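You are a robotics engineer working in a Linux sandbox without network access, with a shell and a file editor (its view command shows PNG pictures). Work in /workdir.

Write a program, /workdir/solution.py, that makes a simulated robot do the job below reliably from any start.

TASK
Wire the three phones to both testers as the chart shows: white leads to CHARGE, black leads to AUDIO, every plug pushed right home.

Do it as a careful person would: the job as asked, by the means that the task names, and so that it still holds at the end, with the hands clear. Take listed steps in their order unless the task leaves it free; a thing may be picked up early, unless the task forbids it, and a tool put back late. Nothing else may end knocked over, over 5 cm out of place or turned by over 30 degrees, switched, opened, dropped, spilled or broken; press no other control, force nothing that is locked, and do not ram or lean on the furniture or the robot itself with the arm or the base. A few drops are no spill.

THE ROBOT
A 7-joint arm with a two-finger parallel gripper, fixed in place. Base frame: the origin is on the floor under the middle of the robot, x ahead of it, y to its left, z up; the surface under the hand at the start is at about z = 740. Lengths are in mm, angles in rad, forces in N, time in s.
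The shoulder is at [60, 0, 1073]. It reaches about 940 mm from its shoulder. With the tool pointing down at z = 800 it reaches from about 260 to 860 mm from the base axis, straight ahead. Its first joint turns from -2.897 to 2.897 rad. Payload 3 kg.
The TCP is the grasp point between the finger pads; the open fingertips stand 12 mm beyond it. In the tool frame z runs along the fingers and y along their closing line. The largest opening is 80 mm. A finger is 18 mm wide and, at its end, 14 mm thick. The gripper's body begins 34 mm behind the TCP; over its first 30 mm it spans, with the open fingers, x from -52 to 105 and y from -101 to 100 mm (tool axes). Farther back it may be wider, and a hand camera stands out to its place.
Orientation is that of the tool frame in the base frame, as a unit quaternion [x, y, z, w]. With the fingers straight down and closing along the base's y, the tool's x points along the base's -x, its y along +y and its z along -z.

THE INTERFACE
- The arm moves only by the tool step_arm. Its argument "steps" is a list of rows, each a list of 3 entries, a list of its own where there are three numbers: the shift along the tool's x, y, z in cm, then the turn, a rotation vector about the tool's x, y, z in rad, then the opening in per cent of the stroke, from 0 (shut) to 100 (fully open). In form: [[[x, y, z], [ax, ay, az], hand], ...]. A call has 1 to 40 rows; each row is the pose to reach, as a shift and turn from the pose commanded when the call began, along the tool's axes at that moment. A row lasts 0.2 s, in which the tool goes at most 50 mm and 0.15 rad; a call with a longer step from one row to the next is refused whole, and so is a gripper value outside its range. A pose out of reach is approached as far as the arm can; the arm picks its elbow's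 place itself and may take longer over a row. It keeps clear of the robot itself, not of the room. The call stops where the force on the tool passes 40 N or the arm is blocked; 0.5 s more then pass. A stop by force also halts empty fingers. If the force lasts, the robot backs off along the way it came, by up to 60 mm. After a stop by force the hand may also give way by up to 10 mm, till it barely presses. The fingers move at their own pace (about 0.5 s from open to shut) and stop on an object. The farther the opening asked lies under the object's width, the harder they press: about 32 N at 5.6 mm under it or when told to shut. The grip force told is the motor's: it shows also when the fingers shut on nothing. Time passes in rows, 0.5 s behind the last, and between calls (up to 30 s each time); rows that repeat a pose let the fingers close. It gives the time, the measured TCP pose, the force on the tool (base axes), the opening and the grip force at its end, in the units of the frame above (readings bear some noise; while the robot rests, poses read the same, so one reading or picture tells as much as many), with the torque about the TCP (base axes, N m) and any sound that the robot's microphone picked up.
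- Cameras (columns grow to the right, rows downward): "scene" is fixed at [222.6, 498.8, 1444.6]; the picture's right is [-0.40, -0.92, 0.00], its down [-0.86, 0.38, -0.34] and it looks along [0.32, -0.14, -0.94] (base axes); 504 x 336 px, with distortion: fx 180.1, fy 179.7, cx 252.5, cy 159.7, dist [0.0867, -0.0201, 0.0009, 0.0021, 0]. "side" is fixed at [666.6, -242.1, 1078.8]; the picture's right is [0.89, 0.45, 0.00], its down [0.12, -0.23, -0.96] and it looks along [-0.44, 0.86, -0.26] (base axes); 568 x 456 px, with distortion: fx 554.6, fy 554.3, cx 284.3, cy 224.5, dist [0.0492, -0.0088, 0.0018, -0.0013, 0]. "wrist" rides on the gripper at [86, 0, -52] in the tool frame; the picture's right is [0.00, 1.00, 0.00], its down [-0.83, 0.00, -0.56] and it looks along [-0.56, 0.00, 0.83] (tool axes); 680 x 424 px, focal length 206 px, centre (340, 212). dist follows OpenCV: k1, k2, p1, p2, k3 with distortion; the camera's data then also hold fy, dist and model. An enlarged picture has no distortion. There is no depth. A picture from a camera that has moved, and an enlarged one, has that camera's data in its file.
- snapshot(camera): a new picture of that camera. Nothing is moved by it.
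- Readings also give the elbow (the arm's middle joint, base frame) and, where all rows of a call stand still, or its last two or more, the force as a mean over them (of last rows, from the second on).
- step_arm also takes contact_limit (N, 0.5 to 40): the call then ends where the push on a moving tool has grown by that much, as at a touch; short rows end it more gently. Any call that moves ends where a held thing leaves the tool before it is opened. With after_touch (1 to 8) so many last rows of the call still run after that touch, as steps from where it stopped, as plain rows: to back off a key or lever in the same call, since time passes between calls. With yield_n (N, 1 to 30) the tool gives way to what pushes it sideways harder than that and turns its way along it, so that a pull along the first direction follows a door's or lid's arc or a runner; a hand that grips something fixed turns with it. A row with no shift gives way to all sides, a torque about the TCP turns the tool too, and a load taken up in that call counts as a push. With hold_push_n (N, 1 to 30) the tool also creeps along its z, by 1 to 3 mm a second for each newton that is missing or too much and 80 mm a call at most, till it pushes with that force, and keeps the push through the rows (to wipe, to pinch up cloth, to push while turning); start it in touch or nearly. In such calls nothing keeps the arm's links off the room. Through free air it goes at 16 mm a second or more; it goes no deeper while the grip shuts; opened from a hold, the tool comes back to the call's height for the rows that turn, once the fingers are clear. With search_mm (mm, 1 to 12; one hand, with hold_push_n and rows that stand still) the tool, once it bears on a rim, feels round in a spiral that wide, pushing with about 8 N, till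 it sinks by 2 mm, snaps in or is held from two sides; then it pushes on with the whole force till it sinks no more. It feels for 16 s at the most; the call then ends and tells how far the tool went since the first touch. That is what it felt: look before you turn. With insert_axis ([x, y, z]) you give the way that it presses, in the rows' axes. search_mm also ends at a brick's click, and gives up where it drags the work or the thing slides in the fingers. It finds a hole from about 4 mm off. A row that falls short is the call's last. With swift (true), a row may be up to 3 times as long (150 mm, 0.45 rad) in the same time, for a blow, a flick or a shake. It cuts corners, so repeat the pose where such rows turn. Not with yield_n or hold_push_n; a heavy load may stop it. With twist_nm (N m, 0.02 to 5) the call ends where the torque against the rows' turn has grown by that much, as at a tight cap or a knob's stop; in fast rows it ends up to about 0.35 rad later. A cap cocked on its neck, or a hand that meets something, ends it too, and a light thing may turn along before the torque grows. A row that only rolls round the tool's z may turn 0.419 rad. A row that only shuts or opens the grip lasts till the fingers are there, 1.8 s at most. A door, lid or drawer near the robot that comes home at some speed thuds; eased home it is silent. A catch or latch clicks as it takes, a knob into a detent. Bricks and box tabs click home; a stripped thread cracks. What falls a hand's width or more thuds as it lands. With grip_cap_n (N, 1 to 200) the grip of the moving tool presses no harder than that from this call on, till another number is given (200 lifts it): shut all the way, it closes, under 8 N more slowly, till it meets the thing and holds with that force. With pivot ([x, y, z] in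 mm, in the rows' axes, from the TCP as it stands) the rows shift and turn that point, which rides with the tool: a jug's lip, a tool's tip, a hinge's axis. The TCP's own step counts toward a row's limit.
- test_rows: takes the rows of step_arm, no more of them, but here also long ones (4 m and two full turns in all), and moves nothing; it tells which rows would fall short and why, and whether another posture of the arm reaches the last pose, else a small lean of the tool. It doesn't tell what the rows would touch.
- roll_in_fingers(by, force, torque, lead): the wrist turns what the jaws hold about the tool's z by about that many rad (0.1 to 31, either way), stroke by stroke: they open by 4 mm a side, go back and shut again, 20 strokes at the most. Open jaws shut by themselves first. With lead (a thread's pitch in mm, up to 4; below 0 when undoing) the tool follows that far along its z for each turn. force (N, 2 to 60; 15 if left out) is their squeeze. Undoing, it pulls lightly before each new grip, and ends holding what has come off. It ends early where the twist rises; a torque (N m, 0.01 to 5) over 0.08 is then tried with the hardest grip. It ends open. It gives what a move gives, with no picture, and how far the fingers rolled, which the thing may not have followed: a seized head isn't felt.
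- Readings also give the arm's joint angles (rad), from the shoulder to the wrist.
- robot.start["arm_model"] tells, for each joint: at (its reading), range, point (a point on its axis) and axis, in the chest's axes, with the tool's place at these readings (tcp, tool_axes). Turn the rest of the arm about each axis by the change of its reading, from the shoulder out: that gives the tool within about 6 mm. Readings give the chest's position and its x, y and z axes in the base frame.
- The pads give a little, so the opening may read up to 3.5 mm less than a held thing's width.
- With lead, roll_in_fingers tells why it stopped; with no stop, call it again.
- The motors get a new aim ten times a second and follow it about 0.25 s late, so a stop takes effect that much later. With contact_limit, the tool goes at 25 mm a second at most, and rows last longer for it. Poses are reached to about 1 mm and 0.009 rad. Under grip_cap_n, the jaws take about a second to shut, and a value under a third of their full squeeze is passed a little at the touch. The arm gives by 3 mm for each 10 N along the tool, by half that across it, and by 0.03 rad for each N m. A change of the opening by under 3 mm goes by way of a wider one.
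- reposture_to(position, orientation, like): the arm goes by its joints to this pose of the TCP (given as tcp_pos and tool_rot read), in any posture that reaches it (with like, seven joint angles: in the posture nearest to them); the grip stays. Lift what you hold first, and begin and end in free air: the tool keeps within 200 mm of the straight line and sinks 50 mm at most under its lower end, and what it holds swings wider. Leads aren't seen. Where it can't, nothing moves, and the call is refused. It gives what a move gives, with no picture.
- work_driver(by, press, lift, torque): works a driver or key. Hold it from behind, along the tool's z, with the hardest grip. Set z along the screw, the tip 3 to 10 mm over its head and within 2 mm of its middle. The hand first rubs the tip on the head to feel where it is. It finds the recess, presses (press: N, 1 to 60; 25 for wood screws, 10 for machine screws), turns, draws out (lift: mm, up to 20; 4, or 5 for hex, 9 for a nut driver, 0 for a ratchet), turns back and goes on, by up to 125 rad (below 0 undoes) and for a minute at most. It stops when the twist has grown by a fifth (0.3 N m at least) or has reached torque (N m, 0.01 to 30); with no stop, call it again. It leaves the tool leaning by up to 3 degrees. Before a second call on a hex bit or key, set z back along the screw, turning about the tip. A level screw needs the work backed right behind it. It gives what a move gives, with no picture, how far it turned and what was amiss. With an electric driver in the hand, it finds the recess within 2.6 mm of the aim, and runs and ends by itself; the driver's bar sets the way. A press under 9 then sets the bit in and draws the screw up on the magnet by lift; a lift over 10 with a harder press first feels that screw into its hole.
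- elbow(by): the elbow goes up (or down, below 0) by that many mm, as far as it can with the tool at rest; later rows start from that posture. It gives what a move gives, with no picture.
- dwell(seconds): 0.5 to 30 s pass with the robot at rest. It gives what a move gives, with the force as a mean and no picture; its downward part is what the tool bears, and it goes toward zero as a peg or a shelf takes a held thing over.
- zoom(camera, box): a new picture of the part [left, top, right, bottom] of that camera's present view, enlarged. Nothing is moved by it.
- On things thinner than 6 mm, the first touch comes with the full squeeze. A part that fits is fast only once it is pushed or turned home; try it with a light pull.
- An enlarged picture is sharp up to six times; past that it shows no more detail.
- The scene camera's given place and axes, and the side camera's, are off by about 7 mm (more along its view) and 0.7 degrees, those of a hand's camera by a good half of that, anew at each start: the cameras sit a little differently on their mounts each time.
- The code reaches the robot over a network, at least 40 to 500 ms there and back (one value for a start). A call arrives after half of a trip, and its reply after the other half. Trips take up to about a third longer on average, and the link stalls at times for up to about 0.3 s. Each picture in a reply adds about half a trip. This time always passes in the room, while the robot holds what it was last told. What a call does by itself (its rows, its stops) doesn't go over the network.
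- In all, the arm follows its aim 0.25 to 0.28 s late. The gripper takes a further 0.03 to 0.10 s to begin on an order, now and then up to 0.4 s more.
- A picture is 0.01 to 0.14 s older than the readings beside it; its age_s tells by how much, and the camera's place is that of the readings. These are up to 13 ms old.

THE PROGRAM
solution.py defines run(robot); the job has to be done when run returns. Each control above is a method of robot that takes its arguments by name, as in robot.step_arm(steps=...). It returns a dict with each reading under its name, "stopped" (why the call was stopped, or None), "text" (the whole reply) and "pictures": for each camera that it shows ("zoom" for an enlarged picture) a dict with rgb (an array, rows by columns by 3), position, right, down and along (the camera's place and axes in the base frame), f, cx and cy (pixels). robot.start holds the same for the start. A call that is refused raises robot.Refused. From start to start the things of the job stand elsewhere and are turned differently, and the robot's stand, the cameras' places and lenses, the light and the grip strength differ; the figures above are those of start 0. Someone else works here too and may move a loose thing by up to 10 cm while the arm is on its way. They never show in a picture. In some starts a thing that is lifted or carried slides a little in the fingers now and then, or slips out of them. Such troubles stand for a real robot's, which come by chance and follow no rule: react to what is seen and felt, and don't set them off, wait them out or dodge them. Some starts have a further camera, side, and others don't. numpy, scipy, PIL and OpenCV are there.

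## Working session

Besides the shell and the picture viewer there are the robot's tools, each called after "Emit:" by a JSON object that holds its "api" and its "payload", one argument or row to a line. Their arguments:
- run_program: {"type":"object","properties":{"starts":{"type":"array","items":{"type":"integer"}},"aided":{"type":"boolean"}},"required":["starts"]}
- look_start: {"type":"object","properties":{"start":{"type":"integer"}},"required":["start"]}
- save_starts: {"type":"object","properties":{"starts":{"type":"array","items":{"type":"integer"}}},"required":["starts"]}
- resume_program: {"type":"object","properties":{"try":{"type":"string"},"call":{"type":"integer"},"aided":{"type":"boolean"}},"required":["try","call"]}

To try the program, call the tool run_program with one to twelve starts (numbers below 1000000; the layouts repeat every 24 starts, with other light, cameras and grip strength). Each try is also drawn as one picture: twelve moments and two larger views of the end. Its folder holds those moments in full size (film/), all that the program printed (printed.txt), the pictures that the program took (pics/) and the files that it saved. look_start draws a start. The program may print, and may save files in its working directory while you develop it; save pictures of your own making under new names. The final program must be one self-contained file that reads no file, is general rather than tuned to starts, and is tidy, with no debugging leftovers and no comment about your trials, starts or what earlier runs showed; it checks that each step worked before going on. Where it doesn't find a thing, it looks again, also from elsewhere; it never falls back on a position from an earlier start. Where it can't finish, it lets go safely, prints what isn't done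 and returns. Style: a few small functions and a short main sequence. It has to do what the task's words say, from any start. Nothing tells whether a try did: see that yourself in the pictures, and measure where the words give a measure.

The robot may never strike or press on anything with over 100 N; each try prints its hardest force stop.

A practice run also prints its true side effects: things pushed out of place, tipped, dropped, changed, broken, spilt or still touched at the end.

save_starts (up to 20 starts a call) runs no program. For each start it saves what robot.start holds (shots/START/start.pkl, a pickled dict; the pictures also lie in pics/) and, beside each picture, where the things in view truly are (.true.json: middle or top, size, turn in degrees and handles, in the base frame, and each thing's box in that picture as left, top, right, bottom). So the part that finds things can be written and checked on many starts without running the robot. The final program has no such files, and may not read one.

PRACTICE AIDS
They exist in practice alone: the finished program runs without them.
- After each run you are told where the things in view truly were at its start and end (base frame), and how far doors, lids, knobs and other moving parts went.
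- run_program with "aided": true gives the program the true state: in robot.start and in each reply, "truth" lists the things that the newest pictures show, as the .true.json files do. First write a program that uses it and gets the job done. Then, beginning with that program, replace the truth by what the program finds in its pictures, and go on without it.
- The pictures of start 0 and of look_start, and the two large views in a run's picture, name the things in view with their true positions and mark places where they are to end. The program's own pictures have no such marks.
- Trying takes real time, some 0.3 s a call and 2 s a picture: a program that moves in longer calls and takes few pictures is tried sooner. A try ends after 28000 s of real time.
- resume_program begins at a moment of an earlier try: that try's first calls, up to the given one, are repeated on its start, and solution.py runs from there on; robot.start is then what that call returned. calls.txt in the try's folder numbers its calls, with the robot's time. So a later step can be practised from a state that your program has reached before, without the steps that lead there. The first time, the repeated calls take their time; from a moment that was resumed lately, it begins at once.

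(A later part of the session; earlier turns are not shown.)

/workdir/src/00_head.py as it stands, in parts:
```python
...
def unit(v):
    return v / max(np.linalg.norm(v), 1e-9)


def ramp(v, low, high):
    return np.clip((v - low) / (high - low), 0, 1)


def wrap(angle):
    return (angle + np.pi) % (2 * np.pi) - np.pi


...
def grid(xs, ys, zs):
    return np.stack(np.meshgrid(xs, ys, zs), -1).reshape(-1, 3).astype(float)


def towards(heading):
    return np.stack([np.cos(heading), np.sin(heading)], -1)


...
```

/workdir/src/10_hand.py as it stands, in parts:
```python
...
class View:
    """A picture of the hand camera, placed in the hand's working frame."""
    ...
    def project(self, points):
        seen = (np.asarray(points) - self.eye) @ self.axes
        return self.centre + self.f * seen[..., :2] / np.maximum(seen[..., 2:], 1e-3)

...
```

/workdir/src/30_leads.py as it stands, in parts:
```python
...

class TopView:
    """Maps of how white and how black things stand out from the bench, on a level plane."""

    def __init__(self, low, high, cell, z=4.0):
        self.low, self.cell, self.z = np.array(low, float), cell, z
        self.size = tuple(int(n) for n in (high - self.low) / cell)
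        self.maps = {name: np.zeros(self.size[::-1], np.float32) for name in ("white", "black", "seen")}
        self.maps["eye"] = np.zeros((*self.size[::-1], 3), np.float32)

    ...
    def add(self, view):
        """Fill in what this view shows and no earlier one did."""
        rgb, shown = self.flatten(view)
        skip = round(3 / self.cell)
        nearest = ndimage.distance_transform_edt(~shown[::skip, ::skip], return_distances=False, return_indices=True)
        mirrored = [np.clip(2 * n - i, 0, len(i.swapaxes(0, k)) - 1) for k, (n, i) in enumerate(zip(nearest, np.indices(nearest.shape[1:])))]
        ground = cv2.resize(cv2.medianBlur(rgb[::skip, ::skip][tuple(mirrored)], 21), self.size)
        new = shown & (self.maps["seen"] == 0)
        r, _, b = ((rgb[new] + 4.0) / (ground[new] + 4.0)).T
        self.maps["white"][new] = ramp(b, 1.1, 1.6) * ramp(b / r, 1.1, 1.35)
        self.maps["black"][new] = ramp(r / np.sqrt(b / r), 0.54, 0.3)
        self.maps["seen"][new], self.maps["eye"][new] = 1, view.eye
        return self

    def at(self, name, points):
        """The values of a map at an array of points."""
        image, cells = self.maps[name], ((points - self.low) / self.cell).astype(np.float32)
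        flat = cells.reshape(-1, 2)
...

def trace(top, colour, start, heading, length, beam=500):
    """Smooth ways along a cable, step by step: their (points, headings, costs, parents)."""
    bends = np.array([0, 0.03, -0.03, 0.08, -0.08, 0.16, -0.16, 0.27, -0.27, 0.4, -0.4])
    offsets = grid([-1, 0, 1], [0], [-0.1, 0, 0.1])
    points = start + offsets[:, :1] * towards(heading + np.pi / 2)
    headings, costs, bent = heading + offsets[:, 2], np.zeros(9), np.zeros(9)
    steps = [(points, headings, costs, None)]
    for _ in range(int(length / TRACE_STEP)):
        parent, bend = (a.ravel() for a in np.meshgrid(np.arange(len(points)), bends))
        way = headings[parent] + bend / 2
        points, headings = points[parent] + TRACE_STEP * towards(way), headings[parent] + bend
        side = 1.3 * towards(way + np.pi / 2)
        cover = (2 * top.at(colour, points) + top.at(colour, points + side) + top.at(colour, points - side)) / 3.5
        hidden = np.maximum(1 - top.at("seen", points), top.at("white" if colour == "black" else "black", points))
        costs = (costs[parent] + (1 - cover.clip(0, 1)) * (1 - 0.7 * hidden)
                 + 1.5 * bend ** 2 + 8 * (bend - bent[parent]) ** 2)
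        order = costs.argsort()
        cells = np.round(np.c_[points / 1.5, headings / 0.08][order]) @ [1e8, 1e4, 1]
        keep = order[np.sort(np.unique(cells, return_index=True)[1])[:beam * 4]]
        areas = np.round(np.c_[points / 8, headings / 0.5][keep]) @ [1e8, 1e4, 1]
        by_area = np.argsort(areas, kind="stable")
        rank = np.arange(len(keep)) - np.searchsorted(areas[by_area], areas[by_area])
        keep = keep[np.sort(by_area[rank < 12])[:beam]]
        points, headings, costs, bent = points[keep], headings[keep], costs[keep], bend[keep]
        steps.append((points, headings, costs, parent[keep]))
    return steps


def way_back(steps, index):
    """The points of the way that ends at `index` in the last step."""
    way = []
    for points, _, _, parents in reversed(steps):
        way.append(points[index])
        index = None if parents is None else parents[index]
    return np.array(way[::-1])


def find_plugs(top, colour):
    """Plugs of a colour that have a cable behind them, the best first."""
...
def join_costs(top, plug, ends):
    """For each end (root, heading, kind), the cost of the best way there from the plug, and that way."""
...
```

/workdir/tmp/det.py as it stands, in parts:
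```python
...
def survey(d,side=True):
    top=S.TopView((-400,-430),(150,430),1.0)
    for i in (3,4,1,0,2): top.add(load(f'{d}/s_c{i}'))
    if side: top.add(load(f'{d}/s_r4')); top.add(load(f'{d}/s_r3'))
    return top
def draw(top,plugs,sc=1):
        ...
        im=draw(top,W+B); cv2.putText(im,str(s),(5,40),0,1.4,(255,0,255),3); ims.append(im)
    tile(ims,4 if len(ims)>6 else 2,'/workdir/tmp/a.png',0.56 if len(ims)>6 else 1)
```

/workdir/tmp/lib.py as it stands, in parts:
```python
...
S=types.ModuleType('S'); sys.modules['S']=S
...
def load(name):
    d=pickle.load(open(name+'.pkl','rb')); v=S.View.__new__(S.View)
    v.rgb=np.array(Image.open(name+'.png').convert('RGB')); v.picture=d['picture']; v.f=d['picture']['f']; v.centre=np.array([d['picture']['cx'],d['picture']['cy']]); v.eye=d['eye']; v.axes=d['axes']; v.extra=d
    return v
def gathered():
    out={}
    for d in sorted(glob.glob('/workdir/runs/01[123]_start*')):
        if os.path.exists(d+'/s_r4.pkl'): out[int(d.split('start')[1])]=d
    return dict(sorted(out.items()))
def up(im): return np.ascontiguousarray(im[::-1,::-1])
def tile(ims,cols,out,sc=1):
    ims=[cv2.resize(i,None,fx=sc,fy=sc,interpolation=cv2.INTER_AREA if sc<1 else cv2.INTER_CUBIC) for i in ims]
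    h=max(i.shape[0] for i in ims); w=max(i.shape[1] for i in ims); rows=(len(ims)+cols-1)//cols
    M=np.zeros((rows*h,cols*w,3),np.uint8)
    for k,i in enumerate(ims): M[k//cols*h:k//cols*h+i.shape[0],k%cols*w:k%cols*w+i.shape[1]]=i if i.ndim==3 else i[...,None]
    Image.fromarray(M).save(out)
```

```bash
cd /workdir; python - <<'E'
s=open('src/30_leads.py').read()
old=s[s.index('def trace('):s.index('def way_back')]
new='''def trace(top, colour, start, heading, length, beam=600):
    """Smooth ways along a cable: for each step their (points, headings, costs, parents)."""
    changes = np.array([0, 0.012, -0.012, 0.035, -0.035, 0.08, -0.08, 0.2, -0.2])
    offsets = grid([-1.5, 0, 1.5], [0], [-0.12, -0.06, 0, 0.06, 0.12])
    points = start + offsets[:, :1] * towards(heading + np.pi / 2)
    headings, costs, bends = heading + offsets[:, 2], np.zeros(15), np.zeros(15)
    steps = [(points, headings, costs, None)]
    for _ in range(int(length / TRACE_STEP)):
        parent, change = (a.ravel() for a in np.meshgrid(np.arange(len(points)), changes))
        jolt = change / (0.012 + 0.25 * abs(bends[parent]))
        bends = (bends[parent] + change).clip(-0.6, 0.6)
        points = points[parent] + TRACE_STEP * towards(headings[parent] + bends / 2)
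        headings = headings[parent] + bends
        costs = costs[parent] + 3 - top.at(colour + " way", points) + JW * np.log1p(jolt ** 2 / 4) + BW * bends ** 2
        keep = costs.argsort()
        keep = keep[costs[keep] < costs[keep[0]] + 45]
        cells = np.round(np.c_[points, headings / 0.04, bends / 0.04][keep]) @ [1e9, 1e6, 1e3, 1]
        keep = keep[np.sort(np.unique(cells, return_index=True)[1])]
        areas = np.round(np.c_[points / 6, headings / 0.4][keep]) @ [1e6, 1e3, 1]
        by_area = np.argsort(areas, kind="stable")
        rank = np.arange(len(keep)) - np.searchsorted(areas[by_area], areas[by_area])
        keep = keep[np.sort(by_area[rank < 20])[:beam]]
        points, headings, costs, bends = points[keep], headings[keep], costs[keep], bends[keep]
        steps.append((points, headings, costs, parent[keep]))
    return steps


'''
s=s.replace(old,new)
s=s.replace('''        self.maps["seen"][new], self.maps["eye"][new] = 1, view.eye
''','''        self.maps["seen"][new], self.maps["eye"][new] = 1, view.eye
        for colour, other, full in (("white", "black", 0.8), ("black", "white", 0.55)):
            cable = ramp(cv2.GaussianBlur(self.maps[colour], (0, 0), 1.3 / self.cell), 0, full)
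            unknown = np.maximum(1 - self.maps["seen"], cv2.dilate(self.maps[other], None))
            self.maps[colour + " way"] = np.maximum(3 * cable, 2.3 * unknown)
''')
s=s.replace('class TopView','JW,BW=1.0,2.0\nclass TopView')
open('src/30_leads.py','w').write(s)
E
cat > tmp/pair.py <<'E'
from det import *
def matchings(items):
    if not items: yield []; return
    for k in range(1,len(items)):
        for r in matchings(items[1:k]+items[k+1:]): yield [(items[0],items[k])]+r
def prior(a,b):
    d=b.front-a.front; return abs(np.linalg.norm(d)-42)/10+abs(S.wrap(a.heading-b.heading))/0.2+abs(d@S.unit(S.towards(a.heading)+S.towards(b.heading)))/10
if os.environ.get('JW'): S.JW=float(os.environ['JW'])
ims=[]
for s,d in gathered().items():
    if sys.argv[1:] and str(s) not in sys.argv[1:] or s==19: continue
    top=survey(d); allp=[]; out=f'{s}:'; t=time.time()
    for col in('white','black'):
        P=S.find_plugs(top,col); P=sorted([p for p in P[:6] if p.score>0.4],key=lambda p:-p.front[1])
        if len(P)<6: out+=f' only {len(P)}'; allp+=P; continue
        C=np.zeros((6,6)); W={}
        for i,p in enumerate(P):
            J=S.join_costs(top,p,[(q.root,q.heading) for q in P]); C[i]=[j[0] for j in J]; W[i]=J
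        M=[m for m in matchings(list(range(6))) if col=='black' or all(P[a].kind!=P[b].kind for a,b in m)]
        if not M: out+=' kinds'; continue
        pr=np.array([sum(min(prior(P[a],P[b]),8) for a,b in m) for m in M]); tr=np.array([sum(min(C[a,b],C[b,a]) for a,b in m) for m in M]); k=pr.argmin()
        out+=f'  | prior {np.sort(pr)[1]-pr[k]:4.1f} trace {np.delete(tr,k).min()-tr[k]:5.1f} '+' '.join(f'{a}{b}:{C[a,b]:.0f}/{C[b,a]:.0f}' for a,b in M[k])
        for a,b in M[tr.argmin()]: P[a].cable=W[a][b][1]; P[b].cable=None
        allp+=P
    print(out,f'{time.time()-t:.1f}s')
    im=draw(top,allp); cv2.putText(im,str(s),(5,40),0,1.4,(255,0,255),3); ims.append(im)
tile(ims,4 if len(ims)>6 else 2,'/workdir/tmp/a.png',0.56 if len(ims)>6 else 1)
E
python tmp/pair.py
```

```text
0:  | prior 10.5 trace   2.0 01:14/15 23:10/9 45:24/24  | prior  8.1 trace   9.7 01:11/15 23:13/13 45:7/6 6.1s
1:  | prior 15.4 trace  -3.5 01:11/11 23:26/23 45:139/67  | prior 14.6 trace   5.8 01:8/7 23:8/7 45:10/9 6.1s
2:  | prior 15.3 trace  62.8 01:10/7 23:12/14 45:21/21  | prior 11.3 trace  30.2 01:12/12 23:8/8 45:7/10 8.6s
3:  | prior 10.2 trace  51.1 01:9/8 23:12/15 45:18/18  | prior  9.3 trace -30.8 01:12/10 23:9/12 45:54/111 7.2s
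4:  | prior 13.8 trace  52.4 01:12/9 23:11/12 45:31/32  | prior  8.8 trace  25.1 01:12/10 23:10/9 45:7/8 7.0s
5:  | prior 13.4 trace  63.2 01:11/8 23:13/16 45:25/24 only 5 4.8s
6:  | prior 11.1 trace  50.6 01:11/8 23:21/22 45:40/37  | prior  9.6 trace  16.0 01:9/8 23:7/8 45:6/7 6.6s
7:  | prior 15.2 trace  56.5 01:7/8 23:9/10 45:21/19  | prior 12.4 trace   4.7 01:10/10 23:8/9 45:8/9 7.9s
8:  | prior 14.9 trace  35.7 01:10/11 24:14/12 35:19/24  | prior 14.3 trace   4.9 01:11/13 23:13/11 45:8/8 8.2s
9:  | prior  8.2 trace  44.7 01:8/7 23:13/12 45:20/20  | prior 14.1 trace  27.9 01:15/14 24:10/8 35:15/15 7.4s
10:  | prior 10.4 trace  12.8 02:14/17 13:15/12 45:20/20  | prior 13.4 trace  45.5 01:11/9 23:7/7 45:6/8 6.7s
11:  | prior 14.2 trace  49.8 01:15/11 23:18/17 45:33/31  | prior 13.3 trace  14.3 01:9/7 23:6/7 45:9/8 6.0s
12:  | prior  9.4 trace   7.6 02:11/12 13:13/10 45:17/16  | prior 11.1 trace  30.4 01:9/9 23:10/8 45:7/7 7.3s
13:  | prior 11.9 trace  33.0 01:11/9 23:14/17 45:16/18  | prior 10.8 trace  41.1 01:26/24 23:7/8 45:12/13 6.2s
14:  | prior 10.6 trace   7.5 01:14/13 23:16/9 45:21/19  | prior 12.1 trace   1.8 01:11/10 23:11/13 45:14/12 7.4s
15:  | prior  8.3 trace  49.6 01:10/10 23:12/11 45:25/26  | prior  6.4 trace   4.9 01:70/73 23:17/17 45:12/9 7.3s
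16:  | prior 10.9 trace -31.7 02:95/72 13:8/10 45:23/24  | prior 15.0 trace  34.6 01:18/16 23:9/7 45:7/8 7.1s
17:  | prior 11.1 trace  13.3 01:19/22 24:16/15 35:17/20  | prior 10.2 trace  59.9 01:20/15 23:22/111 45:7/8 6.9s
18:  | prior 14.0 trace  48.7 01:11/10 23:13/14 45:26/26  | prior 11.9 trace   9.0 01:8/9 23:9/9 45:9/11 7.8s
20:  | prior  7.9 trace  35.5 01:8/7 23:10/13 45:13/14  | prior  8.9 trace  18.7 01:13/13 23:11/10 45:9/10 6.3s
21:  | prior  9.7 trace  35.5 01:10/7 23:15/11 45:11/13  | prior 15.4 trace -14.1 01:14/14 23:41/38 45:9/7 6.7s
22: only 5  | prior  5.9 trace   1.6 01:13/11 23:16/21 45:7/8 4.0s
23:  | prior  8.4 trace -21.9 01:120/112 23:19/20 45:12/13  | prior 14.9 trace  40.1 01:14/12 23:18/18 45:8/7 7.4s
```

```bash
cd /workdir; cat > tmp/card.py <<'E'
from lib import *
import json
G=gathered(); ims=[]
for s in (14,23):
    d=G[s]; origin,axes,mount,sh=pickle.load(open(d+'/frame.pkl','rb'))
    f=sorted(glob.glob(d+'/pics/*_wrist.png'))[2]; j=json.load(open(f[:-3]+'json')); j['rgb']=np.array(Image.open(f).convert('RGB'))
    h=types.SimpleNamespace(mount=mount,origin=origin,axes=axes); v=S.View(j,h); im=cv2.resize(v.rgb,None,fx=2,fy=2)
    for x in range(0,201,50):
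        cv2.polylines(im,[np.int32(2*v.project(S.grid([x],[-250,-600],[0])))],False,(255,0,255),1)
    for y in (-350,-400,-450): cv2.polylines(im,[np.int32(2*v.project(S.grid([0,200],[y],[0])))],False,(0,255,255),1)
    ims.append(up(im)[100:600,600:])
tile(ims,2,'/workdir/tmp/a.png')
E
python tmp/card.py
```

```text
(no output)
```

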